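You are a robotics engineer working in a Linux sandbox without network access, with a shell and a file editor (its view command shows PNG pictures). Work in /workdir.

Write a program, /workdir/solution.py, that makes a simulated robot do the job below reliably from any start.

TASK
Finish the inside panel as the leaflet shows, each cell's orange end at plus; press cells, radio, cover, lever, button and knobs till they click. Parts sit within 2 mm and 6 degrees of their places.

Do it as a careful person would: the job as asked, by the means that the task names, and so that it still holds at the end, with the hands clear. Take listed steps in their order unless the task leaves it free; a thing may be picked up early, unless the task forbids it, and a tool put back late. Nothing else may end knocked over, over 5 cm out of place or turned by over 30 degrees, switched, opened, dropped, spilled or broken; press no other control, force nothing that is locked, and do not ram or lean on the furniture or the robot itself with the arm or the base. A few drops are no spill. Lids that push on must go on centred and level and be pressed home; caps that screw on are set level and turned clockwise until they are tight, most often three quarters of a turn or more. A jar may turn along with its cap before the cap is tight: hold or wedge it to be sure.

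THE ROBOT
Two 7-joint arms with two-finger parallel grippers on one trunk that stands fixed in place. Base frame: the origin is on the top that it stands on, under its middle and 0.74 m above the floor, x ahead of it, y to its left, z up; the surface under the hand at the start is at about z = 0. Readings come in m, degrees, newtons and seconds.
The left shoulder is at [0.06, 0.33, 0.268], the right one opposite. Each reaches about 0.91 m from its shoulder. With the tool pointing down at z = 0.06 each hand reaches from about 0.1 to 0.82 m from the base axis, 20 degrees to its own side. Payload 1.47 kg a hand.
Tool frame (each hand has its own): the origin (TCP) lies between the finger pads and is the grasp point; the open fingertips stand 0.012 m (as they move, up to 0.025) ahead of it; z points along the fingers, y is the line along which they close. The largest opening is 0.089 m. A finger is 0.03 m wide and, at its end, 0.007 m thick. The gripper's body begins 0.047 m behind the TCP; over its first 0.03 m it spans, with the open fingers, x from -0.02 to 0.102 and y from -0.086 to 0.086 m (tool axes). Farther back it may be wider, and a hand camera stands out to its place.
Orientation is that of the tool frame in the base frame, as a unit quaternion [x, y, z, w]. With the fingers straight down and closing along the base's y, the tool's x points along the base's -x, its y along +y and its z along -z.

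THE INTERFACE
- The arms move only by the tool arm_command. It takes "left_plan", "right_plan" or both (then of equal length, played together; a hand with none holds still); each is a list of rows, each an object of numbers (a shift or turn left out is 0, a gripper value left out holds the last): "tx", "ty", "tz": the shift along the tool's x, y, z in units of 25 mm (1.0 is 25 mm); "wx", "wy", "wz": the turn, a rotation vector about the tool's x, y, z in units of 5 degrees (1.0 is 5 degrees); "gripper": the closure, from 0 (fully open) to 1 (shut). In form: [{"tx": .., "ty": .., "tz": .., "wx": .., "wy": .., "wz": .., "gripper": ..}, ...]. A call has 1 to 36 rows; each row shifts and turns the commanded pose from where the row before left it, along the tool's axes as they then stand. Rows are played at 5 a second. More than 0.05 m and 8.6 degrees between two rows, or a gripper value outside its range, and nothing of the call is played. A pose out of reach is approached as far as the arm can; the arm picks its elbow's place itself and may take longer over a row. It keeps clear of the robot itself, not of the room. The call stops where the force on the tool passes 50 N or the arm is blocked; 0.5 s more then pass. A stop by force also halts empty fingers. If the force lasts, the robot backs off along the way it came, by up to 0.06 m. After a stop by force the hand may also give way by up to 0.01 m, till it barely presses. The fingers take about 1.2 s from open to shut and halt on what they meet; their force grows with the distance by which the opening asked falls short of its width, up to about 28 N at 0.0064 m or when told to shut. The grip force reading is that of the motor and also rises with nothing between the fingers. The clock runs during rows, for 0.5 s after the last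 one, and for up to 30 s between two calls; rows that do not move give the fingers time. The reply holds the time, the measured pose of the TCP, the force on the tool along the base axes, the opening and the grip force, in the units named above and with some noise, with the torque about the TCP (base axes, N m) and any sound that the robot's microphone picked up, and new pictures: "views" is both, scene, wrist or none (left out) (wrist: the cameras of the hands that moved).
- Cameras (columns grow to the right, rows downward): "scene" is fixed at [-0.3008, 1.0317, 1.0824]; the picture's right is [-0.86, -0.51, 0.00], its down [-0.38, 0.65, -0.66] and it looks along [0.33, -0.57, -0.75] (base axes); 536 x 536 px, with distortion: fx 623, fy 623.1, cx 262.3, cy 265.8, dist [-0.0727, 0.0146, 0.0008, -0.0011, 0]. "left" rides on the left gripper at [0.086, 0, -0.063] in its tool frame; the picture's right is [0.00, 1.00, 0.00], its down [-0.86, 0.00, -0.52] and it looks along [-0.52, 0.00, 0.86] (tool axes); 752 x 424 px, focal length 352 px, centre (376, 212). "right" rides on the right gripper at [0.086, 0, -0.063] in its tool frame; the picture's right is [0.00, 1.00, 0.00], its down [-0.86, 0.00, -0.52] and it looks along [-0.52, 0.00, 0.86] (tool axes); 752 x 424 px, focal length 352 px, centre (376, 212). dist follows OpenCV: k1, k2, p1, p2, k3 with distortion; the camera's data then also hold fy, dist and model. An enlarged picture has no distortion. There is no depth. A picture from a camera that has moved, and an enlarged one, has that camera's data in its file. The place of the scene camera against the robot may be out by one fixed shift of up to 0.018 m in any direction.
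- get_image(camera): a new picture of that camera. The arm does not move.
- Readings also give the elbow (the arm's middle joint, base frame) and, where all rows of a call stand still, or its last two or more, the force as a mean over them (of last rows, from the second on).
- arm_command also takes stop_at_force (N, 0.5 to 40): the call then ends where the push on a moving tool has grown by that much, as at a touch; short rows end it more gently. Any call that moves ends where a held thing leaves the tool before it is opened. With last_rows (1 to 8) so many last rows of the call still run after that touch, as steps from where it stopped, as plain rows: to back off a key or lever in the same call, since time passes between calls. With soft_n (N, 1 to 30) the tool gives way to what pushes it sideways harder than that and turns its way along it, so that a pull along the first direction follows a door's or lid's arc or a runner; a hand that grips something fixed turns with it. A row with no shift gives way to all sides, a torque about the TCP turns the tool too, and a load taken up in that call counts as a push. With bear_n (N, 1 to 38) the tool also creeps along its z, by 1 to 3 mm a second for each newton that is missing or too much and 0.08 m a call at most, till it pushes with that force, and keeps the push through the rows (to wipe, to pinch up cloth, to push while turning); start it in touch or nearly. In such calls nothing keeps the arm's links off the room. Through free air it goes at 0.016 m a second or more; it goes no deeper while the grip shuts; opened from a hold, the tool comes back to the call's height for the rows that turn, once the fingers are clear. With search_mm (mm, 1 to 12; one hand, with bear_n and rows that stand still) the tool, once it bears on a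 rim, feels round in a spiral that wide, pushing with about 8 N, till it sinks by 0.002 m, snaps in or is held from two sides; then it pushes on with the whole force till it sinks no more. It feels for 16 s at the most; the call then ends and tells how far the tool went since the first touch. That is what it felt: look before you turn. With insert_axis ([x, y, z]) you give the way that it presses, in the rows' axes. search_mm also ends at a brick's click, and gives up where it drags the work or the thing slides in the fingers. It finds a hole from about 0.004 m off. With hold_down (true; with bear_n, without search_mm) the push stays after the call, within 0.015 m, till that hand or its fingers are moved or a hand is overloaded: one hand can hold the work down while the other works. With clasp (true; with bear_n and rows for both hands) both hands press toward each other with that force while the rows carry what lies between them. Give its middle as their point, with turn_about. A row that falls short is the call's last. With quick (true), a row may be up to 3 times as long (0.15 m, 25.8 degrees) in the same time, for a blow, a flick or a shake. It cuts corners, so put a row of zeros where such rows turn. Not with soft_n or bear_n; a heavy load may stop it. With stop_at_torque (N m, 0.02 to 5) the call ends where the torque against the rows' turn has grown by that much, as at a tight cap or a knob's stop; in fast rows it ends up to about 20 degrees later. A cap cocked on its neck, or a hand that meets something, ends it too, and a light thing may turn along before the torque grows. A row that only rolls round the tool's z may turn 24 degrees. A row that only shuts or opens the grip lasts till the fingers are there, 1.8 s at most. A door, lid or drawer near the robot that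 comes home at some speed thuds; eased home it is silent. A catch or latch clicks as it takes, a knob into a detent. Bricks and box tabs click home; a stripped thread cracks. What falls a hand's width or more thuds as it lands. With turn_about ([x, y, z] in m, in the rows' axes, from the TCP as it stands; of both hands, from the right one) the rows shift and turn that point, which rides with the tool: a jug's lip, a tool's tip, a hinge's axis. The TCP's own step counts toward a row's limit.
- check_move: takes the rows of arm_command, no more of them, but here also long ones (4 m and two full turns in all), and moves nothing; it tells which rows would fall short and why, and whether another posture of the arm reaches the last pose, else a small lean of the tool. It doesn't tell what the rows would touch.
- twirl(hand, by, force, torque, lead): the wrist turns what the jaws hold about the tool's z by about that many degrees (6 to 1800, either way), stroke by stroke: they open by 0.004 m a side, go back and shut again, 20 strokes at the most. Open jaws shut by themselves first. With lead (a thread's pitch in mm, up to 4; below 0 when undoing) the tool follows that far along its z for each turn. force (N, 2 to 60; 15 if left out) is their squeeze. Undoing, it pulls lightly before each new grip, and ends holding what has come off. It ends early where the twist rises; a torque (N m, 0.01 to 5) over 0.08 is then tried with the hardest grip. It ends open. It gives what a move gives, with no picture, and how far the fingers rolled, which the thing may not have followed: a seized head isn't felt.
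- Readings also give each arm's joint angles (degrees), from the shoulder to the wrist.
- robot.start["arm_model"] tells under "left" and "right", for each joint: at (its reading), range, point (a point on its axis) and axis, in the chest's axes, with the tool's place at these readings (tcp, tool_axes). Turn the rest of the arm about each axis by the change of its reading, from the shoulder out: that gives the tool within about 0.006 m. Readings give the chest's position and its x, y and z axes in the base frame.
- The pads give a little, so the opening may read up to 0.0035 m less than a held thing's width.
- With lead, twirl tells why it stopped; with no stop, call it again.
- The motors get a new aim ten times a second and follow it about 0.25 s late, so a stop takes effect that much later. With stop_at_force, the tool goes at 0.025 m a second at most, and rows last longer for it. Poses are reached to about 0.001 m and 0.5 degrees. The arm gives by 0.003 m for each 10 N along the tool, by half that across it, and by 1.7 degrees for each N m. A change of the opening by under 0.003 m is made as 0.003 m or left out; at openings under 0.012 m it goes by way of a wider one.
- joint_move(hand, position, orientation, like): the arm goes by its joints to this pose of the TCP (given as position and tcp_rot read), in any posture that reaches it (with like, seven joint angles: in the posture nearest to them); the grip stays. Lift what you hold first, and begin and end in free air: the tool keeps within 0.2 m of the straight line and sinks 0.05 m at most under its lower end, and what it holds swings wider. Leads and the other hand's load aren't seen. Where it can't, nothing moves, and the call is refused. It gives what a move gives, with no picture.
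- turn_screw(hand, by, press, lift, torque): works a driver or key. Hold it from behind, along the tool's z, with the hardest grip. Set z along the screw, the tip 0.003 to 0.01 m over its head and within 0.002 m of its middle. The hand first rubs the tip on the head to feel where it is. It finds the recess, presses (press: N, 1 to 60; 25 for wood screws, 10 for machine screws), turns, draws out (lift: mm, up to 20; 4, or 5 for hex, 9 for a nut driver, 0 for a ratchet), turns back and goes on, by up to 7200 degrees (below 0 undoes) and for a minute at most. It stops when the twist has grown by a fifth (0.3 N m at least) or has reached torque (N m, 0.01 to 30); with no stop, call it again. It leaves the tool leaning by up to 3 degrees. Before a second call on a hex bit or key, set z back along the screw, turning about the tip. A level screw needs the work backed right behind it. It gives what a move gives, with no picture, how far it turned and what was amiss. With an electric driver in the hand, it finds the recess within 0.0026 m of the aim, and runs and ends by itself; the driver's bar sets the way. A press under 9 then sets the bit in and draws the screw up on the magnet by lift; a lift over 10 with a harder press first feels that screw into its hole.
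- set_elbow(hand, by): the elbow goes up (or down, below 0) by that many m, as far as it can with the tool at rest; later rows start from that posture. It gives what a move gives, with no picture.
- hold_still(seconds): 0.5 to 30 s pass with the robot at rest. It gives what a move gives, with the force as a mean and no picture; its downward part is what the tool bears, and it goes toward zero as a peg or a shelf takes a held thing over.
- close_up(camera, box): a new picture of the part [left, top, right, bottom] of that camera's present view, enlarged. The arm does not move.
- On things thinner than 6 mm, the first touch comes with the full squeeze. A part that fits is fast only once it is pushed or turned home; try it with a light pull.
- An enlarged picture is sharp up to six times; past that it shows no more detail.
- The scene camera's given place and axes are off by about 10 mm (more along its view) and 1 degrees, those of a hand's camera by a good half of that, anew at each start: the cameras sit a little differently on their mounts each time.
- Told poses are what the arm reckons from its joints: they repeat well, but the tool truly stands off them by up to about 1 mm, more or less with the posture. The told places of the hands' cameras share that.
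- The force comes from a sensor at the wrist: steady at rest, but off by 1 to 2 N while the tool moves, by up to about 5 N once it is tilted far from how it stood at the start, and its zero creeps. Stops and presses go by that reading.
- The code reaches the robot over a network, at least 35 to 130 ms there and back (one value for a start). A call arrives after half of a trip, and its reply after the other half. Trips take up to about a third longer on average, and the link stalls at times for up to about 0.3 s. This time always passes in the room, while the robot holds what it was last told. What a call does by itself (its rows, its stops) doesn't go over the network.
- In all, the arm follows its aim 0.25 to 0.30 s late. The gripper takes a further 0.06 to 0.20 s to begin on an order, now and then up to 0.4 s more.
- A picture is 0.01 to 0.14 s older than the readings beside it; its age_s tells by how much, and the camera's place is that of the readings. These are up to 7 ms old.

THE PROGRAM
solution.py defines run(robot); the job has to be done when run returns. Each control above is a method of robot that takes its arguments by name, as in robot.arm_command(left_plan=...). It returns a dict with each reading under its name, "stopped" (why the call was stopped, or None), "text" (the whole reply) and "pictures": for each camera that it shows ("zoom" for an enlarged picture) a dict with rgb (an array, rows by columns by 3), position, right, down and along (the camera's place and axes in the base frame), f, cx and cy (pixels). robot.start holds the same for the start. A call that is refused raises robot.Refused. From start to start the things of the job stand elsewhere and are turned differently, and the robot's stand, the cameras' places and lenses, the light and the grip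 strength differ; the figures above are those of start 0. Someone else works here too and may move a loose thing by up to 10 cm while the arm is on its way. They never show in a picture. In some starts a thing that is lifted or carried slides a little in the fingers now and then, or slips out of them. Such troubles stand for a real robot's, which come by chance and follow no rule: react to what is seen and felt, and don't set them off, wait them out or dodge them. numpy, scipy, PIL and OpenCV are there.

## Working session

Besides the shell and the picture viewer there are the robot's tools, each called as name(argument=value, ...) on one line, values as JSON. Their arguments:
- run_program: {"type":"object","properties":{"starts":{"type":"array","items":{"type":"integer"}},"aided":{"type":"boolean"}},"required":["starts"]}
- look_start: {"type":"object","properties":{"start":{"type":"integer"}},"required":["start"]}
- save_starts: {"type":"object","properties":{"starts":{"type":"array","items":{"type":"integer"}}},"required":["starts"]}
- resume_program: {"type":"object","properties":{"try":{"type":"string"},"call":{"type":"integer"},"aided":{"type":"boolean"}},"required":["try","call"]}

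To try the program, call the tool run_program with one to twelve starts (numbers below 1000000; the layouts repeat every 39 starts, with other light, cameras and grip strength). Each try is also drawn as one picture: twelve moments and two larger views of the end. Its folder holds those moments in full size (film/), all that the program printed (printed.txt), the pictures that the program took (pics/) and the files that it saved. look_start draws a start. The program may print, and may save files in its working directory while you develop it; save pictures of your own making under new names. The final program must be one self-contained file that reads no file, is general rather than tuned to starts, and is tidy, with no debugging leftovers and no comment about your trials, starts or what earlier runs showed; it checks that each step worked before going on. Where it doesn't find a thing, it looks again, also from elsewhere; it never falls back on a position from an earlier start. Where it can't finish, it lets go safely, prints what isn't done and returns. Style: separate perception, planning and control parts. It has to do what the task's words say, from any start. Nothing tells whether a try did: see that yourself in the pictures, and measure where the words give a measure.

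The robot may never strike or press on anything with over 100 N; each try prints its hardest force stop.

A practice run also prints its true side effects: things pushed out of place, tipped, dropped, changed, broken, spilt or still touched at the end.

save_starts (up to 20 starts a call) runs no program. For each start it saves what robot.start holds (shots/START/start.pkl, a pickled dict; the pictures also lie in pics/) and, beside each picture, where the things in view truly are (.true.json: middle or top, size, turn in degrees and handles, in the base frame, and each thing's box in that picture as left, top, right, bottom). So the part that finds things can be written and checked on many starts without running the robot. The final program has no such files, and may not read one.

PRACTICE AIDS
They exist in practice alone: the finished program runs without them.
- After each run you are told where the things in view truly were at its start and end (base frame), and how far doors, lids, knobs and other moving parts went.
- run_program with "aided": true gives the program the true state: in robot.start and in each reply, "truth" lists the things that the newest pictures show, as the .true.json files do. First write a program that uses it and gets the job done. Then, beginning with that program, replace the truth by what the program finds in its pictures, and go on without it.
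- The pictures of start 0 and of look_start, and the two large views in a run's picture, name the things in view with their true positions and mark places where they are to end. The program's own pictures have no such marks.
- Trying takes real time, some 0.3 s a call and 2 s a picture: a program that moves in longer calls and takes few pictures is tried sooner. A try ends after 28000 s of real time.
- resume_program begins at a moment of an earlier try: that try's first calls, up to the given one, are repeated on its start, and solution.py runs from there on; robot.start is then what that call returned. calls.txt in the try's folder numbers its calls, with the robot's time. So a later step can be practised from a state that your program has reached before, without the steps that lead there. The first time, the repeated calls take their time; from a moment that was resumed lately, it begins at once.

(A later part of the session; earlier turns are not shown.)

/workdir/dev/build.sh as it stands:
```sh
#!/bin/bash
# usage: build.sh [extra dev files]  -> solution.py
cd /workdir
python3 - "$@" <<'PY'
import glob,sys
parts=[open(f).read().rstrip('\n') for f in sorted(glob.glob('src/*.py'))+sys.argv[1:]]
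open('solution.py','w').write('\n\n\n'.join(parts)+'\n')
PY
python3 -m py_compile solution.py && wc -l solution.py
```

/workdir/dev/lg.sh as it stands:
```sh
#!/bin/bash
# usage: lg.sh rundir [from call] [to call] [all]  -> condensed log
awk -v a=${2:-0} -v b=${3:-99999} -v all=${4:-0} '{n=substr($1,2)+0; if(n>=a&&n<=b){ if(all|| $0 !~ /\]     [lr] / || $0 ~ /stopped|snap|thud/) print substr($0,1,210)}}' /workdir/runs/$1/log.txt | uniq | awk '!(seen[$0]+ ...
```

```bash
cd /workdir && ls dev/resume.txt 2>/dev/null; dev/build.sh dev/dbg.py && cat src/e4_fitter.py
```

```text
2840 solution.py
# ======================================================================================
# Control: taking, passing, inserting and pressing
# ======================================================================================

class Fitter:
    """The work of the hands on one part."""

    def __init__(self, scout):
        self.scout, self.mover, self.rig = scout, scout.mover, scout.rig
        self.planner, self.world = scout.planner, scout.world
        self.earlier_clicks = 0     # those heard before the part in work came to its socket

    def wants_click(self, kind):
        return kind.clicks and self.rig.clicks == self.earlier_clicks

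    def held(self, hand):
        """The pose of the part in this hand."""
        return self.rig.tool(hand) @ self.world.loads[hand].in_tool

    def look_at_load(self, hand):
        load = self.world.loads[hand]
        view = self.scout.look(hand, carry(self.held(hand), load.kind.shape.corners), 8)
        load.in_tool = find_in_hand(view, view.tool, load)

    def close_on(self, stand):
        """Shuts the fingers and tells whether they hold the faces that they were meant to."""
        self.rig.set_gap(stand.hand, 0, pause=1)
        return abs(self.world.gaps[stand.hand] - stand.grip.width + 0.3) < 1.3

    def feel_for_cradle(self, stand):
        """A cell lies deep between two ribs: the half shut fingertips touch down on them."""
        hand = stand.hand
        self.rig.set_gap(hand, stand.grip.width + 3.5)
        self.rig.slide(hand, shift(z=-1.2) @ stand.tool, step=0.7, stop_at_force=3.5)
        self.rig.slide(hand, shift(z=0.4) @ self.rig.tool(hand))

    def take(self, thing, stand):
        """Lifts a loose part."""
        self.mover.take_up(stand)
        self.mover.check(stand, stand.tool, *stand.lift(stand.tool))
        hand, kind = stand.hand, thing.kind
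        seen = confirm(self.scout.look_at_table(hand, thing, 12), thing)
        if seen is not None and norm(carry(seen, kind.shape.corners) - thing.corners).max() > 3.5:
            thing.pose = seen
            raise Setback(f'the {kind.name} lies a little otherwise than it seemed')
        self.world.things.remove(thing)
        if seen is None:
            self.world.lose(kind, thing.pose)
            raise Setback(f'the {kind.name} is not where it was')
        try:
            stand = replace(stand, part=seen)
            target = shift(z=2.0 if kind is CELL else 0.0) @ stand.tool
            self.mover.reach(stand, target @ shift(z=-APPROACH * 0.6))
            self.mover.reach(stand, target, step=4, tolerance=2.2, stop_at_force=6)
            if kind is CELL:
                self.feel_for_cradle(stand)
            if not self.close_on(stand):
                self.planner.refused.append((hand, stand.tool))
                raise Setback(f'the fingers missed the {kind.name}')
        except Setback:
            self.rig.set_gap(hand, stand.opened)
            self.mover.withdraw(hand, APPROACH)
            self.world.lose(kind, seen)
            raise
        self.world.loads[hand] = Load(kind, inverse(self.rig.tool(hand)) @ seen, self.world.gaps[hand])
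        self.rig.slide(hand, *stand.lift(self.rig.tool(hand)), step=10, pause=1)
        self.look_at_load(hand)

    def drag(self, thing, stand, move):
        """Draws a loose part along with the shut fingertips resting lightly on it."""
        hand = stand.hand
        self.mover.take_up(stand)
        self.mover.check(stand, stand.tool, shift(*move) @ stand.tool)
        self.mover.reach(stand, stand.tool @ shift(z=-15))
        self.rig.slide(hand, stand.tool @ shift(z=4), step=1.5, stop_at_force=3)
        pressed = self.rig.tool(hand) @ shift(z=1.5)
        self.rig.slide(hand, pressed, shift(*move) @ pressed, step=5, stop_at_force=15)
        self.world.things.remove(thing)
        self.world.lose(thing.kind, shift(*(self.rig.tool(hand) - pressed)[:2, 3]) @ thing.pose)
        self.mover.withdraw(hand, APPROACH, up=0)

    def exchange(self, giver, taker):
        """Passes a part from one hand to the other."""
        load = self.world.loads[giver.hand]
        self.mover.take_up(giver)
        self.mover.take_up(taker)
        view = self.scout.look(taker.hand, carry(self.held(giver.hand), load.kind.shape.corners), 10)
        tool = self.rig.tool(giver.hand)
        taker = replace(taker, part=tool @ find_in_hand(view, tool, load, slack=2.5))
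        try:
            self.mover.reach(taker, taker.tool @ shift(z=-APPROACH * 0.6))
            self.mover.reach(taker, taker.tool, step=4, tolerance=2.2, stop_at_force=4)
            if not self.close_on(taker):
                raise Setback(f'the {taker.hand} hand missed the {load.kind.name}')
        except Setback:
            self.planner.refused.append((taker.hand, taker.tool))
            self.rig.set_gap(taker.hand, taker.opened)
            self.mover.withdraw(taker.hand, APPROACH, up=0)
            raise
        self.world.loads[giver.hand] = None
        self.world.loads[taker.hand] = Load(load.kind, inverse(self.rig.tool(taker.hand)) @ taker.part,
                                            self.world.gaps[taker.hand])
        try:
            self.rig.set_gap(giver.hand, giver.opened, pause=1)
        finally:
            self.mover.withdraw(giver.hand, APPROACH, up=0)
        self.look_at_load(taker.hand)

    def let_go(self, stand):
        self.world.loads[stand.hand] = None
        self.rig.set_gap(stand.hand, stand.opened, pause=1)
        self.mover.withdraw(stand.hand)

    def set_down(self, hand):
        """Lays the load on the mat, to be taken anew."""
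        stand, kind = self.planner.plan_set_down(hand), self.world.loads[hand].kind
        self.mover.take_up(stand)
        self.rig.slide(hand, shift(z=stand.short - 1) @ stand.tool, step=2, stop_at_force=3)
        self.world.mark(kind, self.held(hand))
        self.let_go(stand)

    def aim(self, stand):
        """Looks at the part and at its socket from just above; the stand comes back with the exact seat."""
        hand, load, world = stand.hand, self.world.loads[stand.hand], self.world
        kind, seat = load.kind, inverse(world.housing.pose) @ stand.part
        self.mover.reach(stand, shift(z=kind.lead + 16) @ stand.tool)
        around = np.r_[carry(self.held(hand), kind.shape.corners), carry(stand.part, kind.shape.corners),
                       carry(world.housing.pose, block((-35, 35), (seat[1, 3],), (0,)))]
        views = [self.scout.look(hand), self.scout.look(hand, around, 6)]
        before, load.in_tool = load.in_tool, find_in_hand(views[1], views[1].tool, load)
        if not np.less(apart(before, load.in_tool), (2.5, 5)).all():
            raise Setback(f'the {kind.name} has moved in the fingers')
        for view in views:
            view.blockers += [(kind.shape, view.tool @ load.in_tool), (POCKET_WALLS, world.housing.pose @ SUNKEN)]
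        housing, part = find_socket(views, world.housing.pose, seat, next(iter(world.home(kind.base)), None))
        world.place_housing(housing)
        return replace(stand, part=part, grip=Grip(inverse(load.in_tool), load.width))

    def lower(self, stand):
        """Brings the part into its socket as far as the fingers may; returns its height over the seat."""
        hand, kind = stand.hand, self.world.loads[stand.hand].kind
        self.earlier_clicks = self.rig.clicks

        def height():
            return (self.held(hand) - stand.part)[2, 3]

        def push(force, beyond, step):
            self.rig.slide(hand, shift(z=stand.short - beyond) @ stand.tool, step=step, stop_at_force=force)

        self.mover.reach(stand, shift(z=kind.lead + 3) @ stand.tool, step=8, tolerance=2)
        push(6, 0 if stand.short else 3, 1.5)
        if height() > max(stand.short + 1, 0.6 * kind.lead):
            down = (self.rig.tool(hand)[:3, :3].T @ -Z).tolist()
            self.rig.play(hand, [np.zeros(6)] * 4, bear_n=6, search_mm=3.5, insert_axis=down)
            aside = (self.held(hand) - stand.part)[:2, 3]
            if height() > kind.lead - 2.5 or norm(aside) > 4.5:
                raise Setback(f'the {kind.name} did not find its socket')
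            stand = replace(stand, part=shift(*aside) @ stand.part)
        if height() > stand.short + 1 or (self.wants_click(kind) and not stand.short):
            push(18, 1 if stand.short else 7, 1.5)
        if height() > max(stand.short + 2, 0.6 * kind.lead):
            raise Setback(f'the {kind.name} jammed in its socket')
        return height()

    def insert(self, stand):
        """Puts the load into its socket and lets it go there."""
        hand, kind = stand.hand, self.world.loads[stand.hand].kind
        self.mover.take_up(stand)
        try:
            stand = self.aim(stand)
            height = self.lower(stand)
        except Setback:
            self.rig.slide(hand, shift(z=kind.lead + HOVER) @ stand.tool, step=6)
            raise
        self.world.things.append(Thing(kind.shape, stand.part, kind, seat=inverse(self.world.housing.pose) @ stand.part,
                                       proud=height > 1.2 or self.wants_click(kind)))
        self.let_go(stand)

    def adopt(self, thing, seat):
        """A part that has fallen squarely into a seat only has to be pressed."""
        thing.seat, thing.pose, thing.proud = seat, self.world.housing.pose @ seat, True
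        self.earlier_clicks = self.rig.clicks

    def press(self, thing):
        """Presses a part home with the shut fingertips, ever harder until it clicks."""
        kind, stand = thing.kind, self.planner.plan_press(thing)
        self.mover.take_up(stand)
        self.mover.reach(stand, shift(z=kind.loose[-1] + 8) @ stand.tool)
        for force, step in ((14, 2), (28, 2), (40, 2), (40, 4)) if kind.clicks else ((8, 2), (22, 2)):
            self.rig.slide(stand.hand, shift(z=-3 - 0.4 * force) @ stand.tool, step=step, stop_at_force=force)
            height = (self.rig.tool(stand.hand) - stand.tool)[2, 3]
            if height < 1.5 and not self.wants_click(kind):
                break
        self.mover.withdraw(stand.hand)
        thing.proud = False
        if height > 2.2 or (height < -2.2 and self.rig.clicks == self.earlier_clicks):
            self.world.things.remove(thing)
            self.world.lose(kind, thing.pose)
            raise Setback(f'the {kind.name} is not home')
        if self.wants_click(kind):
            print(f'The {kind.name} is down on its seat, but no click was heard.')
```

run_program(starts=[264,259,252,303])

```text
start 264: the program ran to its end; ended at 1082 s after 453 calls; force stops 0; side effects: none; picture: runs/038_start264/film.png
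truly, at the start (base frame, m): cell carrier middle [0.376, -0.306, 0.011], turned 156.0 degrees; return spring cassette middle [0.213, 0.193, 0.009], turned 63.0 degrees; lever spindle middle [0.351, 0.257, 0.025], turned -91.0 degrees; radio module middle [0.383, -0.125, 0.005], turned 94.0 degrees; alkaline cell middle [0.27, -0.401, 0.012], turned -106.0 degrees; alkaline cell middle [0.256, -0.447, 0.012], turned 74.0 degrees; alkaline cell middle [0.243, -0.493, 0.012], turned 74.0 degrees; alkaline cell middle [0.23, -0.539, 0.012], turned -106.0 degrees; cell cover middle [0.415, -0.526, 0.009], turned -35.0 degrees; paddle lever middle [0.048, 0.217, 0.01], turned -143.0 degrees; lever button middle [0.365, 0.012, 0.007], turned 116.0 degrees; thumb turn knob middle [0.106, -0.136, 0.013], turned -178.0 degrees; privacy turn knob middle [0.184, -0.123, 0.012], turned -90.0 degrees; inside panel leaflet middle [0.582, -0.168, 0.133], turned -89.0 degrees; inside panel housing middle [0.27, -0.15, 0.022], turned -90.0 degrees; lever parts board middle [0.385, 0.181, 0.013], turned -91.0 degrees
truly, at the end (base frame, m): return spring cassette middle [0.27, -0.139, 0.034], turned -90.0 degrees; radio module middle [0.27, -0.19, 0.033], turned -90.0 degrees; cell cover middle [0.27, -0.26, 0.044], turned 90.0 degrees; paddle lever middle [0.049, 0.215, 0.01], turned -133.0 degrees; lever button middle [0.365, 0.012, 0.007], turned 116.0 degrees; thumb turn knob middle [0.106, -0.136, 0.013], turned -178.0 degrees; privacy turn knob middle [0.184, -0.123, 0.012], turned -90.0 degrees
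[451, 1 retries] Stopped, as no way was found to take the lever. Not fitted: lever, button, privacy knob, thumb knob.
[453, 1 retries] end clock 1082.0 cpu 436 wall 1502

start 259: the program ran to its end; ended at 913 s after 482 calls; force stops 0; side effects: none; picture: runs/038_start259/film.png
truly, at the start (base frame, m): cell carrier middle [0.216, -0.36, 0.011], turned -22.0 degrees; return spring cassette middle [0.482, 0.506, 0.009], turned -119.0 degrees; lever spindle middle [0.27, 0.54, 0.025], turned -90.0 degrees; radio module middle [0.374, 0.068, 0.005], turned 46.0 degrees; alkaline cell middle [0.183, -0.099, 0.012], turned -97.0 degrees; alkaline cell middle [0.177, -0.147, 0.012], turned 83.0 degrees; alkaline cell middle [0.171, -0.195, 0.012], turned 83.0 degrees; alkaline cell middle [0.165, -0.242, 0.012], turned -97.0 degrees; cell cover middle [0.455, -0.096, 0.009], turned -161.0 degrees; paddle lever middle [0.142, 0.577, 0.01], turned -11.0 degrees; lever button middle [0.122, 0.208, 0.007], turned -22.0 degrees; thumb turn knob middle [0.334, 0.498, 0.016], turned -133.0 degrees; privacy turn knob middle [0.36, 0.162, 0.013], turned 83.0 degrees; inside panel leaflet middle [0.558, 0.232, 0.133], turned -76.0 degrees; inside panel housing middle [0.27, 0.15, 0.022], turned -90.0 degrees; lever parts board middle [0.304, 0.464, 0.013], turned -90.0 degrees
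truly, at the end (base frame, m): return spring cassette middle [0.271, 0.162, 0.034], turned -90.0 degrees; radio module middle [0.27, 0.111, 0.033], turned 90.0 degrees; cell cover middle [0.27, 0.041, 0.044], turned 90.0 degrees; paddle lever middle [0.27, 0.137, 0.059], turned -90.0 degrees; lever button middle [0.27, 0.163, 0.075], turned 165.0 degrees; thumb turn knob middle [0.27, 0.219, 0.039], turned -90.0 degrees; privacy turn knob middle [0.27, 0.267, 0.039], turned -90.0 degrees
[476, 2 retries] All parts are fitted.
[478, 2 retries] end clock 913.4 cpu 224 wall 1228

start 252: the program ran to its end; ended at 2067 s after 476 calls; force stops 0; side effects: none; picture: runs/038_start252/film.png
truly, at the start (base frame, m): cell carrier middle [0.318, -0.137, 0.011], turned -20.0 degrees; return spring cassette middle [0.074, 0.215, 0.009], turned -134.0 degrees; lever spindle middle [0.101, 0.593, 0.025], turned -93.0 degrees; radio module middle [0.3, -0.003, 0.005], turned 114.0 degrees; alkaline cell middle [0.103, 0.021, 0.012], turned -87.0 degrees; alkaline cell middle [0.106, -0.027, 0.012], turned 93.0 degrees; alkaline cell middle [0.109, -0.075, 0.012], turned 93.0 degrees; alkaline cell middle [0.112, -0.123, 0.012], turned -87.0 degrees; paddle lever middle [0.162, 0.694, 0.01], turned 163.0 degrees; lever button middle [0.407, 0.539, 0.007], turned 170.0 degrees; thumb turn knob middle [0.387, 0.382, 0.013], turned 77.0 degrees; privacy turn knob middle [0.141, 0.214, 0.013], turned -149.0 degrees; inside panel leaflet middle [0.547, 0.16, 0.133], turned -92.0 degrees; inside panel housing middle [0.22, 0.2, 0.022], turned -90.0 degrees; lever parts board middle [0.133, 0.516, 0.013], turned -93.0 degrees; cell board middle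 [0.108, -0.052, 0.005], turned -87.0 degrees
truly, at the end (base frame, m): cell carrier middle [0.221, 0.089, 0.031], turned -90.0 degrees; return spring cassette middle [0.074, 0.215, 0.009], turned -134.0 degrees; lever spindle middle [0.101, 0.593, 0.025], turned -93.0 degrees; radio module middle [0.22, 0.16, 0.033], turned 90.0 degrees; alkaline cell middle [0.221, 0.122, 0.03], turned -90.0 degrees; alkaline cell middle [0.221, 0.1, 0.03], turned -90.0 degrees; alkaline cell middle [0.221, 0.079, 0.03], turned -91.0 degrees; paddle lever middle [0.162, 0.694, 0.01], turned 163.0 degrees; lever button middle [0.407, 0.539, 0.007], turned 170.0 degrees; thumb turn knob middle [0.387, 0.382, 0.013], turned 77.0 degrees; privacy turn knob middle [0.141, 0.214, 0.013], turned -149.0 degrees
[474, 2 retries] Stopped, as the cell is nowhere to be seen. Not fitted: cell, cover, cassette, spindle, lever, button, privacy knob, thumb knob.
[476, 2 retries] end clock 2066.9 cpu 1709 wall 3308

start 303: the program ran to its end; ended at 1059 s after 450 calls; force stops 0; side effects: none; picture: runs/038_start303/film.png
truly, at the start (base frame, m): cell carrier middle [0.376, -0.306, 0.011], turned 156.0 degrees; return spring cassette middle [0.212, 0.193, 0.009], turned 63.0 degrees; lever spindle middle [0.351, 0.257, 0.025], turned -91.0 degrees; radio module middle [0.383, -0.125, 0.005], turned 94.0 degrees; alkaline cell middle [0.27, -0.401, 0.012], turned -106.0 degrees; alkaline cell middle [0.257, -0.447, 0.012], turned 74.0 degrees; alkaline cell middle [0.243, -0.493, 0.012], turned 74.0 degrees; alkaline cell middle [0.23, -0.539, 0.012], turned -106.0 degrees; cell cover middle [0.415, -0.526, 0.009], turned -35.0 degrees; paddle lever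 middle [0.048, 0.217, 0.01], turned -143.0 degrees; lever button middle [0.365, 0.012, 0.007], turned 116.0 degrees; inside panel leaflet middle [0.582, -0.168, 0.133], turned -89.0 degrees; inside panel housing middle [0.27, -0.15, 0.022], turned -90.0 degrees; lever parts board middle [0.385, 0.181, 0.013], turned -91.0 degrees; cell board middle [0.25, -0.471, 0.005], turned -106.0 degrees
truly, at the end (base frame, m): return spring cassette middle [0.271, -0.138, 0.034], turned -90.0 degrees; lever spindle middle [0.27, -0.138, 0.04], turned 0.0 degrees; radio module middle [0.27, -0.19, 0.033], turned -90.0 degrees; cell cover middle [0.271, -0.26, 0.044], turned -90.0 degrees; paddle lever middle [0.05, 0.215, 0.01], turned -134.0 degrees; lever button middle [0.365, 0.012, 0.007], turned 116.0 degrees; thumb turn knob middle [0.106, -0.136, 0.013], turned -178.0 degrees
[448, 1 retries] Stopped, as no way was found to take the lever. Not fitted: lever, button, privacy knob, thumb knob.
[450, 1 retries] end clock 1059.0 cpu 448 wall 1488
```

```bash
cd /workdir; dev/lg.sh 038_start264 385 460 1 | tail -70
```

```text
[385 835.2]   recognise 5s [ 48.2 214.4] [64.4 99.3] ['lever'] -> ('lever', 0.79, False, array([ 50. , 214.9,   9.5]), 20, None)
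[385 835.2]   plan_take 23s None
[386 866.9]     r joint_move p [ 563.9 -318.3  320.3] e [0.4 0.5 0.3] gap 88.8 F [ 0.1 -0.5  0.4]   
[387 870.1]     r joint_move p [ 105.8 -830.7  366.3] e [1.7 0.5 0.2] gap 88.8 F [ 0.2 -0.5  0.5]   
[388 873.4]     l joint_move p [487.8 334.9 395. ] e [-0.2  0.8  0.5] gap 88.8 F [-0.5 -1.1  0.5]   
[389 876.7]     l joint_move p [ 98.5 -26.1 353.1] e [ 0.9 -0.5 -0.4] gap 88.8 F [ 0.1 -1.4  0.4]   
[391 879.5]     l joint_move p [372.6 155.8 353.6] e [-0.3 -0.9  0.1] gap 88.8 F [-0.5 -1.5  0.4]   
[393 881.8]     l joint_move p [381.1 486.3 353.1] e [-0.4 -0.4 -0.4] gap 88.8 F [ 0.1 -1.6  0.4]   
[395 884.7]     l joint_move p [116.7 682.8 354.1] e [ 0.6 -0.3  0.6] gap 88.8 F [-0.1 -1.1  0.6]   
[396 884.7]   gains [ 95. 101. 104.]
[397 886.5]     l joint_move p [104.3 831.4 366.1] e [ 0.2  0.2 -0.1] gap 88.8 F [-0.1 -1.4  0.3]   
[398 888.8]     r joint_move p [ 116.6 -683.8  353.1] e [ 0.5 -0.7 -0.4] gap 88.8 F [ 0.1 -0.8  0.5]   
[400 891.0]     r joint_move p [ 382.  -487.1  353.2] e [ 0.5 -0.4 -0.3] gap 88.8 F [ 0.1 -0.7  0.5]   
[402 893.0]     r joint_move p [ 372.2 -156.7  353.7] e [-0.7 -0.   0.2] gap 88.8 F [ 0.  -0.8  0.6]   
[404 895.1]     r joint_move p [ 96.5  25.  353.2] e [-1.1 -0.6 -0.3] gap 88.8 F [ 0.1 -0.6  0.5]   
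[405 895.1]   gains [102. 100.  98.]
[405 895.1] SURVEY 8s [('EASEL', [582.0, -169.0]), ('FIXTURE', [269.0, -151.0]), ('HOUSING', [269.0, -151.0]), ('PARTS_BOARD', [385.0, 181.0]), ('CELL_BOARD', [250.0, -470.0])] [([50.0, 217.0], [56.0, 104.0]), 
[405 895.1] ADVANCE lever
[405 895.1]   plan_look 1s right cost 5.3 tilt 10 w 88.8 open 89 short 0.0 grip [  87.6  151.7  165.1 -151.1   87.3   13.2]
[406 906.9]     r joint_move p [ 87.6 151.2 164.9] e [-0.  -0.5 -0.2] gap 88.8 F [ 0.  -0.5  0.8]   
[407 906.9]   recognise 5s [ 50.2 216.6] [ 56.3 103.7] ['lever'] -> ('lever', 0.81, False, array([ 50.5, 214.9,   9.5]), 20, None)
[407 906.9]   plan_take 24s None
[408 939.2]     r joint_move p [ 565.2 -319.4  319.7] e [0.4 0.8 0.1] gap 88.8 F [-0.1 -0.7  0.8]   
[409 941.6]     r joint_move p [ 103.  -830.5  366.3] e [-1.1  0.7  0.2] gap 88.8 F [ 0.1 -0.8  0.6]   
[410 944.1]     l joint_move p [488.3 334.2 395.2] e [ 0.4 -0.7  0.4] gap 88.8 F [-0.6 -1.4  0.1]   
[411 946.3]     l joint_move p [182.5  -6.  353.5] e [ 0. -0.  0.] gap 88.8 F [-0.4 -1.6  0.3]   
[413 949.2]     l joint_move p [405.3 236.6 353.3] e [-0.2 -0.9 -0.2] gap 88.8 F [-0.6 -1.6  0.3]   
[415 951.3]     l joint_move p [333.7 559.5 353.6] e [-0.4 -0.3  0.1] gap 88.8 F [-0.1 -1.8  0.2]   
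[417 954.2]     l joint_move p [ 29.9 686.2 353.7] e [0.9 0.  0.2] gap 88.8 F [-0.3 -1.7  0.4]   
[418 954.2]   gains [ 95. 101. 104.]
[419 956.8]     l joint_move p [103.7 830.4 366.3] e [-0.4 -0.8  0.1] gap 88.8 F [-0.5 -1.6  0.2]   
[420 959.1]     r joint_move p [  29.9 -686.3  353.6] e [ 0.9 -0.1  0.1] gap 88.8 F [ 0.2 -0.7  0.4]   
[422 961.1]     r joint_move p [ 334.8 -560.4  353.8] e [ 0.7 -0.6  0.3] gap 88.8 F [ 0.  -0.8  0.2]   
[424 963.3]     r joint_move p [ 405.5 -237.2  353.2] e [-0.   0.3 -0.3] gap 88.8 F [ 0.1 -0.8  0.5]   
[426 965.4]     r joint_move p [182.2   5.5 353.7] e [-0.3 -0.5  0.2] gap 88.8 F [ 0.2 -0.8  0.6]   
[427 965.4]   gains [102. 100.  97.]
[427 965.4] SURVEY 8s [('EASEL', [582.0, -169.0]), ('FIXTURE', [269.0, -151.0]), ('HOUSING', [269.0, -151.0]), ('PARTS_BOARD', [385.0, 181.0]), ('CELL_BOARD', [249.0, -471.0])] [([50.0, 216.0], [58.0, 104.0]), 
[427 965.4] ADVANCE lever
[427 965.4]   plan_look 1s right cost 5.3 tilt 10 w 88.8 open 89 short 0.0 grip [  87.3  151.3  165.1 -151.1   87.3   13.2]
[428 977.4]     r joint_move p [ 87.4 151.1 165.1] e [ 0.1 -0.2  0. ] gap 88.8 F [ 0.3 -0.8  0.5]   
[429 977.4]   recognise 6s [ 49.8 216.2] [ 57.6 103.9] ['lever'] -> ('lever', 0.79, False, array([ 50.2, 215.2,   9.6]), 20, None)
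[429 977.4]   plan_take 24s None
[430 1010.8]     r joint_move p [ 564.8 -318.5  319.1] e [ 0.3  1.3 -0.1] gap 88.8 F [ 0.1 -0.7  0.7]   
[431 1014.0]     r joint_move p [ 105.4 -831.   365.6] e [ 1.3  0.2 -0.5] gap 88.8 F [ 0.  -0.6  0.6]   
[432 1017.2]     l joint_move p [488.8 334.2 395.1] e [0.2 0.5 0.4] gap 88.8 F [-0.2 -1.2  0.3]   
[433 1019.4]     l joint_move p [260.3  33.9 353.6] e [0.2 0.3 0.1] gap 88.8 F [-0.3 -1.4  0. ]   
[435 1022.2]     l joint_move p [417.8 323.4 353.5] e [ 0.1 -0.4  0. ] gap 88.8 F [-0.4 -1.5 -0.1]   
[437 1024.3]     l joint_move p [270.  620.  352.9] e [-0.4  0.8 -0.6] gap 88.8 F [-0.1 -1.5  0.2]   
[439 1026.4]     l joint_move p [ -2.6 681.6 353.6] e [-0.7 -0.5  0.1] gap 88.8 F [-0.1 -1.6 -0.2]   
[440 1026.4]   gains [ 95. 101. 104.]
[441 1028.1]     l joint_move p [104.8 831.9 365.9] e [ 0.7  0.7 -0.3] gap 88.8 F [-0.3 -1.6 -0.6]   
[442 1030.4]     r joint_move p [  -1.1 -683.   353.3] e [ 0.8 -0.9 -0.2] gap 88.8 F [ 0.4 -0.6  0.5]   
[444 1033.0]     r joint_move p [ 269.5 -619.6  353.8] e [-0.9 -0.4  0.3] gap 88.8 F [ 0.  -0.6  0.4]   
[446 1035.3]     r joint_move p [ 417.2 -323.6  353.8] e [-0.5  0.2  0.3] gap 88.8 F [ 0.1 -0.6  0.5]   
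[448 1037.6]     r joint_move p [258.8 -33.8 353.5] e [-1.3 -0.2  0. ] gap 88.8 F [-0.1 -0.8  0.5]   
[449 1037.6]   gains [101. 100.  99.]
[449 1037.6] SURVEY 8s [('EASEL', [582.0, -169.0]), ('FIXTURE', [269.0, -151.0]), ('HOUSING', [269.0, -151.0]), ('PARTS_BOARD', [385.0, 182.0]), ('CELL_BOARD', [249.0, -470.0])] [([47.0, 214.0], [65.0, 98.0]), 
[449 1037.6] ADVANCE lever
[449 1037.6]   plan_look 1s right cost 5.3 tilt 10 w 88.8 open 89 short 0.0 grip [  84.7  149.   165.1 -151.1   87.3   13.2]
[450 1049.8]     r joint_move p [ 84.3 148.6 165.5] e [-0.4 -0.4  0.4] gap 88.8 F [ 0.  -0.5  0.5]   
[451 1049.8]   recognise 5s [ 47.3 213.9] [64.7 97.7] ['lever'] -> ('lever', 0.82, False, array([ 50.2, 214.8,   9.5]), 20, None)
[451 1049.8]   plan_take 21s None
[451 1049.8] PRINT Stopped, as no way was found to take the lever. Not fitted: lever, button, privacy knob, thumb knob.
[452 1078.8]     r joint_move p [ 563.7 -320.   319.8] e [ 0.6 -1.5  0.3] gap 88.8 F [ 0.1 -0.4  0.6]   
[453 1082.0]     r joint_move p [ 105.4 -831.3  365.3] e [ 1.3 -0.1 -0.8] gap 88.8 F [ 0.1 -0.5  0.4]   
[453 1082.0] PRINT end clock 1082.0 cpu 436 wall 1502
```

```bash
cd /workdir && dev/lg.sh 038_start252 150 480 | cut -c1-180 | head -120
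```

```text
[151 282.4]   in hand cell [-0.5  0.6 -0.2 -0.   0.4 -0.1] sup 0.74 0.85
[151 282.4] ADVANCE cell
[151 282.4]   plan_put 0s right cost 0.8 tilt 5 w 14.0 open 18 short 7 grip [-10.6  -0.1  24.9   0.6 174.6  -0.1]
[157 292.1]   in hand cell [-0.1  0.   0.1 -0.   0.1  0.1] sup 0.78 0.88
[157 292.1]   socket housing moved [-1.3  0.9  0.   0.  -0.  -0.2] sup [0.57, 0.66] base [ 0.7 -0.  -0.1  0.1  0.1 -0. ] at [220.3 100.9  30. ]
[159 297.1]   lowered to 6.74
[161 300.2] ADVANCE cell
[161 300.2]   plan_press 0s right cost 0.0 tilt 0 w 0.0 open 0 short 0.0 grip [ -0.    0.   24.3 127.3 127.3  -0. ]
[165 309.0]     r rows15 stop_at_force=14 p [220.3 101.9  61.2] e [0. 0. 0.] gap 0.0 F [-0.1  0.6  0.6] stopped in row 15  snap 
[166 310.8]   pressed; clicks 1
[166 310.8] ADVANCE cell
[166 310.8]   plan_take 3s right cost 13.3 tilt 15 w 14.3 open 28 short 0.0 grip [-13.6   0.   24.8 178.5   0.   23.5]
[170 317.8]   confirm cell [-2.2 -0.1 -0.1 -0.   0.2  0.2] 0.93 [108.5 -74.3  11.8]
[174 325.3]     r rows5 stop_at_force=3.5 p [122.  -72.9  36.5] e [0. 0. 0.] gap 18.0 F [-0.3 -0.1  1.1] stopped in row 5 (  
[178 329.8]   in hand cell [-0.2  0.1 -0.4  0.1  0.3  0. ] sup 0.75 0.8
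[178 329.8] ADVANCE cell
[178 329.8]   plan_put 0s right cost 4.4 tilt 15 w 14.0 open 18 short 11 grip [-13.7   0.4  24.2 178.3   0.1  23. ]
[183 338.0]   in hand cell [ 0.   0.  -0.1  0.1  0.  -0.1] sup 0.74 0.79
[183 338.0]   socket housing moved [ 0.5 -1.   0.  -0.  -0.   0.1] sup [0.51, 0.54] base [ 0.9 -0.3 -0.   0.   0.  -0.1] at [221.   78.2  30.1]
[185 342.7]   lowered to 11.02
[187 345.8] ADVANCE cell
[187 345.8]   plan_press 0s right cost 0.0 tilt 0 w 0.0 open 0 short 0.0 grip [ -0.    0.   24.3 127.3 127.3  -0. ]
[191 355.2]     r rows15 stop_at_force=14 p [220.6  79.4  61.2] e [0. 0. 0.] gap 0.0 F [-1.   0.2  1.2] stopped in row 15  snap 
[192 357.0]   pressed; clicks 1
[192 357.0] ADVANCE cell
[192 357.0]   plan_take 2s left cost 13.6 tilt 15 w 14.3 open 28 short 0.0 grip [  13.6    0.    24.8 -178.5   -0.    23.5]
[199 371.0]   confirm cell [-1.4 -1.2  0.  -0.   0.1 -0.5] 1.0 [ 111.3 -122.4   11.9]
[207 384.9]   !! arm_command the cell slipped out of the fingers
[207 384.9] PRINT Trying again: the cell slipped out of the fingers.
[207 384.9] ADVANCE cell
[207 384.9]   plan_look 1s left cost 3.8 tilt 5 w 88.8 open 89 short 0.0 grip [ 145.  -121.8  184.4  179.8   -0.     7.9]
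[211 390.3]   look round False [([213.0, -291.0], [78.0, 142.0])]
[211 390.3]   plan_look 1s left cost 5.3 tilt 10 w 88.8 open 89 short 0.0 grip [ 277.9 -253.5  165.1  170.8   45.8  -14.9]
[214 396.1]   look round True [([213.0, -291.0], [78.0, 142.0]), ([193.0, -415.0], [10.0, 350.0])]
[215 396.1]   plan_look 0s right cost 5.8 tilt 10 w 88.8 open 89 short 0.0 grip [ 230.5 -479.9  165.1 -151.1   87.3   13.2]
[221 409.8]   look round True [([213.0, -291.0], [78.0, 142.0]), ([193.0, -415.0], [10.0, 350.0])]
[222 409.8]   plan_look 1s right cost 6.7 tilt 10 w 88.8 open 89 short 0.0 grip [ 283.3 -412.8  240.5 -151.1   87.3   13.2]
[224 412.1]   search 16s [ 213. -291.    0.] [ 78. 142.] cell -> None
[224 412.1]   plan_look 0s right cost 6.2 tilt 20 w 88.8 open 89 short 0.0 grip [ 202.7 -415.   182.6   -0.  -160.    -0. ]
[226 431.8]   search 15s [ 193. -415.    0.] [ 10. 350.] cell -> None
[226 431.8]   plan_look 1s right cost 6.7 tilt 10 w 88.8 open 89 short 0.0 grip [ 142.7 -169.2  240.5   85.6  148.2   -7.5]
[229 453.7]   search 37s [ 213. -291.    0.] [ 78. 142.] cell -> None
[229 453.7]   plan_look 0s right cost 6.7 tilt 10 w 88.8 open 89 short 0.0 grip [ 314.8 -344.7  240.5  170.8   45.8  -14.9]
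[231 486.0]   search 37s [ 193. -415.    0.] [ 10. 350.] cell -> None
[231 486.0]   plan_look 1s right cost 5.3 tilt 10 w 88.8 open 89 short 0.0 grip [ 114.5  151.1  165.1 -151.1   87.3   13.2]
[233 520.2]   recognise 4s [ 77. 216.] [36. 38.] ['cassette'] -> ('cassette', 0.81, False, array([ 73.3, 213.6,   9. ]), 0, None)
[233 520.2]   plan_look 0s left cost 4.2 tilt 5 w 88.8 open 89 short 0.0 grip [ 437.3  556.9  179.4 -172.5  -46.2   -7.5]
[237 532.4]   recognise 9s [408. 540.] [24. 24.] ['thumb knob', 'button', 'privacy knob'] -> ('button', 0.9, False, array([407.8, 540. ,   7.3]), 0, None)
[237 532.4]   plan_look 0s left cost 3.7 tilt 5 w 88.8 open 89 short 0.0 grip [419.8 383.  179.4 179.8  -0.    7.9]
[239 542.8]   recognise 6s [386. 383.] [28. 30.] ['thumb knob', 'button'] -> ('thumb knob', 0.84, False, array([387.3, 383. ,  13. ]), 0, None)
[239 542.8]   plan_look 1s left cost 5.2 tilt 5 w 88.8 open 89 short 0.0 grip [ 142.   141.3  269.3  124.7 -124.7    5.4]
[241 551.8]   recognise 9s [142. 219.] [28. 34.] ['privacy knob', 'thumb knob'] -> ('privacy knob', 0.83, False, array([141.3, 213.6,  13.1]), 0, None)
[249 569.2]   gains [ 96. 102. 101.]
[258 578.3]   gains [ 99. 102.  99.]
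[258 578.3] SURVEY 7s [('EASEL', [548.0, 160.0]), ('FIXTURE', [220.0, 199.0]), ('HOUSING', [220.0, 199.0]), ('PARTS_BOARD', [132.0, 518.0]), ('CELL_BOARD', [110.0, -50.0])] [([77.0
[258 578.3]   plan_look 1s right cost 5.3 tilt 10 w 88.8 open 89 short 0.0 grip [ 114.5  150.1  165.1 -151.1   87.3   13.2]
[260 589.1]   recognise 4s [ 77. 215.] [38. 38.] ['cassette'] -> ('cassette', 0.78, False, array([ 73.4, 213.7,   8.9]), 0, None)
[260 589.1]   plan_look 0s left cost 4.2 tilt 5 w 88.8 open 89 short 0.0 grip [ 437.3  557.9  179.4 -172.5  -46.2   -7.5]
[264 601.8]   recognise 9s [408. 541.] [24. 26.] ['thumb knob', 'button', 'privacy knob'] -> ('button', 0.89, False, array([407.7, 539.9,   7.3]), 0, None)
[264 601.8]   plan_look 0s left cost 3.7 tilt 5 w 88.8 open 89 short 0.0 grip [419.8 384.  179.4 179.8  -0.    7.9]
[266 613.3]   recognise 6s [386. 384.] [28. 28.] ['thumb knob', 'button'] -> ('thumb knob', 0.87, False, array([387.7, 382.6,  13. ]), 0, None)
[266 613.3]   plan_look 1s left cost 5.2 tilt 5 w 88.8 open 89 short 0.0 grip [ 140.   140.3  269.3  124.7 -124.7    5.4]
[268 622.1]   recognise 9s [140. 218.] [28. 36.] ['privacy knob', 'thumb knob'] -> ('privacy knob', 0.84, False, array([141.4, 213.4,  13.1]), 0, None)
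[268 622.1]   plan_look 1s left cost 5.4 tilt 10 w 88.8 open 89 short 0.0 grip [249.9 437.5 165.1 170.8  45.8 -14.9]
[271 636.7]   recognise 2s [185. 400.] [ 4. 30.] ['spindle'] -> None
[271 636.7]   plan_look 1s left cost 5.6 tilt 5 w 88.8 open 89 short 0.0 grip [ 146.1  467.3  269.3  -87.8 -152.1   -3.8]
[274 642.7]   recognise 11s [185. 400.] [ 4. 30.] ['spindle', 'button', 'cell', 'thumb knob', 'privacy knob'] -> None
[274 642.7]   search 16s [185. 400.   0.] [ 4. 30.] cell -> None
[274 642.7]   plan_look 0s left cost 8.3 tilt 10 w 88.8 open 89 short 0.0 grip [ 255.3  278.2  240.5 -151.1   87.3   13.2]
[278 676.1]   recognise 10s [185. 400.] [ 4. 30.] ['spindle', 'button', 'cell', 'thumb knob', 'privacy knob'] -> None
[278 676.1]   search 34s [185. 400.   0.] [ 4. 30.] cell -> None
[278 676.1]   plan_look 1s left cost 3.7 tilt 5 w 88.8 open 89 short 0.0 grip [237.1  44.9 202.4 153.6 -88.7   6.7]
[280 707.6]   look round True [([220.0, 74.0], [25.0, 50.0]), ([220.0, 139.0], [25.0, 50.0]), ([220.0, 199.0], [25.0, 50.0]), ([219.0, 259.0], [25.0, 50.0]), ([219.0, 324.0], [25.0
[281 707.6]   plan_look 1s left cost 3.7 tilt 5 w 88.8 open 89 short 0.0 grip [236.8 109.9 214.4 153.6 -88.7   6.7]
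[283 710.7]   look round True [([220.0, 74.0], [25.0, 50.0]), ([220.0, 139.0], [25.0, 50.0]), ([220.0, 199.0], [25.0, 50.0]), ([219.0, 259.0], [25.0, 50.0]), ([219.0, 324.0], [25.0
[284 710.7]   plan_look 1s left cost 4.9 tilt 5 w 88.8 open 89 short 0.0 grip [236.5 169.9 214.4 153.6 -88.7   6.7]
[286 712.9]   look round True [([220.0, 74.0], [25.0, 50.0]), ([220.0, 139.0], [25.0, 50.0]), ([220.0, 199.0], [25.0, 50.0]), ([219.0, 259.0], [25.0, 50.0]), ([219.0, 324.0], [25.0
[287 712.9]   plan_look 1s left cost 5.3 tilt 10 w 88.8 open 89 short 0.0 grip [ 219.4  184.3  200.1 -122.   122.    10.7]
[289 715.2]   look round True [([220.0, 74.0], [25.0, 50.0]), ([220.0, 139.0], [25.0, 50.0]), ([220.0, 199.0], [25.0, 50.0]), ([219.0, 259.0], [25.0, 50.0]), ([219.0, 324.0], [25.0
[290 715.2]   plan_look 1s left cost 5.2 tilt 10 w 88.8 open 89 short 0.0 grip [ 284.   286.7  200.1 -170.8   45.8   14.9]
[292 717.8]   look round True [([220.0, 74.0], [25.0, 50.0]), ([220.0, 139.0], [25.0, 50.0]), ([220.0, 199.0], [25.0, 50.0]), ([219.0, 259.0], [25.0, 50.0]), ([219.0, 324.0], [25.0
[293 717.8]   plan_look 1s left cost 3.8 tilt 5 w 88.8 open 89 short 0.0 grip [ 249.4   91.1  202.4 -172.5  -46.2   -7.5]
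[295 721.6]   search 21s [220.2  74.2  23. ] [25. 50.] cell -> None
[295 721.6]   plan_look 1s left cost 3.8 tilt 5 w 88.8 open 89 short 0.0 grip [ 249.2  156.1  214.4 -172.5  -46.2   -7.5]
[297 744.4]   search 16s [219.9 139.2  35. ] [25. 50.] cell -> None
[297 744.4]   plan_look 1s left cost 5.3 tilt 20 w 88.8 open 89 short 0.0 grip [ 219.6  189.5  217.6 -116.4 -116.4  -20.5]
[299 763.3]   search 15s [219.6 199.2  35. ] [25. 50.] cell -> None
[299 763.3]   plan_look 1s left cost 5.6 tilt 20 w 88.8 open 89 short 0.0 grip [ 219.4  249.5  217.6 -116.4 -116.4  -20.5]
[301 780.4]   search 16s [219.4 259.2  35. ] [25. 50.] cell -> (0.61, array([178.7, 215.9,  39. ]), 1, [2.0, 0.0])
[301 780.4]   plan_look 1s left cost 6.4 tilt 10 w 88.8 open 89 short 0.0 grip [256.5 389.1 200.1 151.1  87.3 -13.2]
[304 801.6]   search 18s [219.1 324.2  35. ] [25. 50.] cell -> None
[304 801.6]   plan_look 1s left cost 3.8 tilt 5 w 88.8 open 89 short 0.0 grip [ 186.4   74.2  202.4   -0.  -175.    -0. ]
[307 825.5]   search 51s [220.2  74.2  23. ] [25. 50.] cell -> None
[307 825.5]   plan_look 1s left cost 3.7 tilt 5 w 88.8 open 89 short 0.0 grip [ 186.1  139.2  214.4   -0.  -175.    -0. ]
[309 856.6]   search 44s [219.9 139.2  35. ] [25. 50.] cell -> None
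[309 856.6]   plan_look 1s left cost 5.1 tilt 5 w 88.8 open 89 short 0.0 grip [ 190.4  182.3  214.4   45.3 -169.2    2. ]
[311 888.1]   search 42s [219.6 199.2  35. ] [25. 50.] cell -> None
[311 888.1]   plan_look 1s left cost 5.2 tilt 10 w 88.8 open 89 short 0.0 grip [ 294.3  259.2  200.1 -179.3    0.    15.7]
[314 923.2]   search 49s [219.4 259.2  35. ] [25. 50.] cell -> None
[314 923.2]   plan_look 1s left cost 7.1 tilt 20 w 88.8 open 89 short 0.0 grip [ 227.4  319.4  217.6  -41.5 -155.1   -7.3]
[317 957.8]   search 50s [219.1 324.2  35. ] [25. 50.] cell -> None
[326 999.7]   gains [ 97. 102. 101.]
[335 1011.2]   gains [ 98. 102. 100.]
[335 1011.2] SURVEY 7s [('EASEL', [548.0, 160.0]), ('FIXTURE', [220.0, 199.0]), ('HOUSING', [220.0, 199.0]), ('PARTS_BOARD', [132.0, 518.0]), ('CELL_BOARD', [110.0, -49.0])] [([13.
[335 1011.2]   plan_look 1s right cost 5.2 tilt 5 w 88.8 open 89 short 0.0 grip [  80.1  100.9  269.3 -172.5  -46.2   -7.5]
[337 1020.4]   recognise 10s [12.8 62. ] [14.8 40.4] ['spindle', 'cell', 'thumb knob', 'button', 'privacy knob'] -> None
[337 1020.4]   plan_look 0s left cost 4.3 tilt 5 w 88.8 open 89 short 0.0 grip [ 473.1  415.3  179.4  -87.8 -152.1   -3.8]
[341 1041.0]   recognise 7s [490. 386.] [12. 36.] ['spindle', 'button', 'cell', 'thumb knob'] -> None
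[341 1041.0]   plan_look 1s left cost 5.8 tilt 5 w 88.8 open 89 short 0.0 grip [  -4.1   91.3  179.4  -87.8 -152.1   -3.8]
[346 1060.6]   recognise 19s [12.8 62. ] [14.8 40.4] ['spindle', 'cell', 'thumb knob', 'button', 'privacy knob', 'cassette', 'lever', 'cover'] -> None
[346 1060.6]   search 14s [12.8 62.   0. ] [14.8 40.4] cell -> None
[347 1060.6]   recognise 5s [ 77. 215.] [42. 42.] ['cassette'] -> ('cassette', 0.88, False, array([ 74. , 216.1,   9. ]), 0, None)
[347 1060.6]   plan_look 0s left cost 5.6 tilt 10 w 88.8 open 89 short 0.0 grip [235.9 440.5 165.1 170.8  45.8 -14.9]
[352 1103.2]   recognise 3s [171. 403.] [10. 70.] ['spindle', 'cell'] -> ('spindle', 0.65, True, array([172.9, 375.1,  11.1]), 95, None)
[352 1103.2]   plan_look 0s left cost 4.3 tilt 5 w 88.8 open 89 short 0.0 grip [ 460.7  369.1  179.4   45.3 -169.2    2. ]
[354 1110.9]   recognise 18s [490. 386.] [12. 36.] ['spindle', 'button', 'cell', 'thumb knob', 'privacy knob', 'cassette', 'lever'] -> None
[354 1110.9]   search 15s [490. 386.   0.] [12. 36.] cell -> None
[354 1110.9]   plan_look 1s left cost 6.7 tilt 10 w 88.8 open 89 short 0.0 grip [  83.1  -59.7  240.5 -151.1   87.3   13.2]
[356 1145.3]   recognise 16s [12.8 62. ] [14.8 40.4] ['spindle', 'cell', 'thumb knob', 'button', 'privacy knob', 'cassette', 'lever', 'cover'] -> None
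[356 1145.3]   search 26s [12.8 62.   0. ] [14.8 40.4] cell -> None
```

```bash
cd /workdir && dev/lg.sh 038_start252 192 226 1 | cut -c1-200; ls runs/038_start252 | head -60; ls runs/038_start252/film
```

```text
[192 357.0]     r rows6  p [221.1  77.9 115.4] e [ 0.4 -1.5 -0.8] gap 0.0 F [-0.1  0.2  0.2]   
[192 357.0]   pressed; clicks 1
[192 357.0] ADVANCE cell
[192 357.0]   plan_take 2s left cost 13.6 tilt 15 w 14.3 open 28 short 0.0 grip [  13.6    0.    24.8 -178.5   -0.    23.5]
[193 360.4]     l grip 0.68 p [103.7 831.4 365.9] e [-0.1  0.3 -0.3] gap 28.0 F [ 0.2 -0.2 -0.3]   
[194 362.9]     r joint_move p [ 431.  -390.6  185.1] e [-0.2 -0.5  0.1] gap 0.0 F [-0.2  0.4  0.1]   
[195 366.0]     r joint_move p [ 105.4 -831.1  366.3] e [1.4 0.1 0.1] gap 0.0 F [-0.1  0.2  0.3]   
[196 368.6]     l joint_move p [435.3 348.9 184.6] e [-0.1 -0.7 -0.5] gap 28.0 F [ 0.1  0.  -0.3]   
[197 371.0]     l joint_move p [ 140.2 -119.5   94.5] e [-1.1 -0.1 -0.3] gap 28.0 F [-0.3 -0.3 -0.3]   
[199 371.0]   confirm cell [-1.4 -1.2  0.  -0.   0.1 -0.5] 1.0 [ 111.3 -122.4   11.9]
[200 372.9]     l rows3  p [ 133.7 -121.2   73.4] e [-0.2 -0.1 -0.2] gap 28.0 F [ 0.1 -0.2 -0.2]   
[201 375.3]     l rows9 stop_at_force=6 p [ 124.2 -121.5   39. ] e [-0.6  0.1  0.2] gap 28.0 F [ 0.  -0.2 -0.2]   
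[202 376.6]     l grip 0.80 p [ 124.3 -121.5   39. ] e [-0.5  0.1  0.2] gap 18.0 F [ 0.  -0.3 -0.2]   
[203 378.2]     l rows5 stop_at_force=3.5 p [ 124.4 -121.9   36.3] e [-0.4 -0.3  0.7] gap 18.0 F [-0.1 -0.1  1.2]   
[204 379.0]     l rows1  p [ 124.3 -121.7   36.4] e [-0.1  0.2 -0.3] gap 18.0 F [-0.1 -0.1  0.3]   
[205 380.4]     l grip 1.00 p [ 124.5 -121.7   37.1] e [0.1 0.2 0.4] gap 14.0 F [ 0.  -0.2 -0.2]   
[207 384.9]   !! arm_command the cell slipped out of the fingers
[207 384.9] PRINT Trying again: the cell slipped out of the fingers.
[207 384.9] ADVANCE cell
[207 384.9]   plan_look 1s left cost 3.8 tilt 5 w 88.8 open 89 short 0.0 grip [ 145.  -121.8  184.4  179.8   -0.     7.9]
[208 387.6]     l grip 0.00 p [ 124.4 -121.1   91.9] e [-0.1 -0.1 -0.3] gap 88.7 F [ 0.1 -0.2 -0.4]   
[209 389.0]     l joint_move p [ 125.  -120.6  212.2] e [0.3 0.4 0.4] gap 88.7 F [ 0.1 -0.1 -0.3]   
[210 390.3]     l joint_move p [ 144.9 -121.5  184. ] e [-0.1  0.3 -0.4] gap 88.7 F [ 0.  -0.1 -0.5]   
[211 390.3]   look round False [([213.0, -291.0], [78.0, 142.0])]
[211 390.3]   plan_look 1s left cost 5.3 tilt 10 w 88.8 open 89 short 0.0 grip [ 277.9 -253.5  165.1  170.8   45.8  -14.9]
[212 393.8]     l joint_move p [296.8   5.5  88.2] e [ 0.2 -0.2  0.1] gap 88.7 F [ 0.4 -0.2 -0.1]   
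[213 396.1]     l joint_move p [ 278.3 -253.7  165.5] e [ 0.4 -0.2  0.4] gap 88.7 F [-0.2 -0.2 -0.4]   
[214 396.1]   look round True [([213.0, -291.0], [78.0, 142.0]), ([193.0, -415.0], [10.0, 350.0])]
[215 396.1]   plan_look 0s right cost 5.8 tilt 10 w 88.8 open 89 short 0.0 grip [ 230.5 -479.9  165.1 -151.1   87.3   13.2]
[216 399.9]     r grip 0.00 p [ 103.8 -831.1  366.2] e [-0.2  0.1 -0. ] gap 88.7 F [-0.4  0.6  0.1]   
[217 402.6]     l joint_move p [389.2 155.2 361.9] e [-0.7 -0.4 -0.2] gap 88.7 F [ 0.1 -0.2 -0.5]   
[218 405.7]     l joint_move p [313.8 603.7 361.7] e [ 1.1 -0.8 -0.4] gap 88.7 F [ 0.  -0.2 -0.4]   
[219 408.0]     l joint_move p [104.8 830.8 366.1] e [ 1.  -0.3 -0.1] gap 88.7 F [ 0.2 -0.3 -0.2]   
[220 409.8]     r joint_move p [ 230.5 -479.2  164.6] e [ 0.   0.7 -0.5] gap 88.7 F [-0.3  0.7  0.1]   
[221 409.8]   look round True [([213.0, -291.0], [78.0, 142.0]), ([193.0, -415.0], [10.0, 350.0])]
[222 409.8]   plan_look 1s right cost 6.7 tilt 10 w 88.8 open 89 short 0.0 grip [ 283.3 -412.8  240.5 -151.1   87.3   13.2]
[223 412.1]     r joint_move p [ 283.6 -413.   240.4] e [ 0.3 -0.2 -0.1] gap 88.7 F [-0.4  0.5  0.1]   
[224 412.1]   search 16s [ 213. -291.    0.] [ 78. 142.] cell -> None
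[224 412.1]   plan_look 0s right cost 6.2 tilt 20 w 88.8 open 89 short 0.0 grip [ 202.7 -415.   182.6   -0.  -160.    -0. ]
[225 431.8]     r joint_move p [ 202.2 -415.4  182.9] e [-0.5 -0.4  0.3] gap 88.7 F [-0.3  0.7  0.1]   
[226 431.8]   search 15s [ 193. -415.    0.] [ 10. 350.] cell -> None
[226 431.8]   plan_look 1s right cost 6.7 tilt 10 w 88.8 open 89 short 0.0 grip [ 142.7 -169.2  240.5   85.6  148.2   -7.5]
calls.txt
film
film.png
log.txt
pics
printed.txt
s0035.pkl
s0050.pkl
s0062.pkl
s0074.pkl
s0086.pkl
s0094.pkl
s0099.pkl
s0120.pkl
s0129.pkl
s0135.pkl
s0151.pkl
s0161.pkl
s0166.pkl
s0178.pkl
s0187.pkl
s0192.pkl
s0207.pkl
s0462.pkl
solution.py
v0037_rec_radio.jpg
v0037_rec_radio.pkl
v0045_pre_radio.jpg
v0045_pre_radio.pkl
v0050_in_radio.jpg
v0050_in_radio.pkl
v0056_in_radio.jpg
v0056_in_radio.pkl
v0062_in_radio.jpg
v0062_in_radio.pkl
v0068_in_radio.jpg
v0068_in_radio.pkl
v0068_sock0.jpg
v0068_sock0.pkl
v0068_sock1.jpg
v0068_sock1.pkl
v0077_rec_carrier.jpg
v0077_rec_carrier.pkl
v0081_pre_carrier.jpg
v0081_pre_carrier.pkl
v0086_in_carrier.jpg
v0086_in_carrier.pkl
v0090_in_carrier.jpg
v0090_in_carrier.pkl
v0090_sock0.jpg
v0090_sock0.pkl
v0090_sock1.jpg
v0090_sock1.pkl
v0103_rec_cell.jpg
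v0103_rec_cell.pkl
v0105_rec_cell.jpg
v0105_rec_cell.pkl
v0107_rec_cell.jpg
v0107_rec_cell.pkl
v0112_pre_cell.jpg
00_0s.png
01_38s.png
02_105s.png
03_148s.png
04_239s.png
05_335s.png
06_589s.png
07_888s.png
08_1145s.png
09_1368s.png
10_1776s.png
11_2067s.png
```

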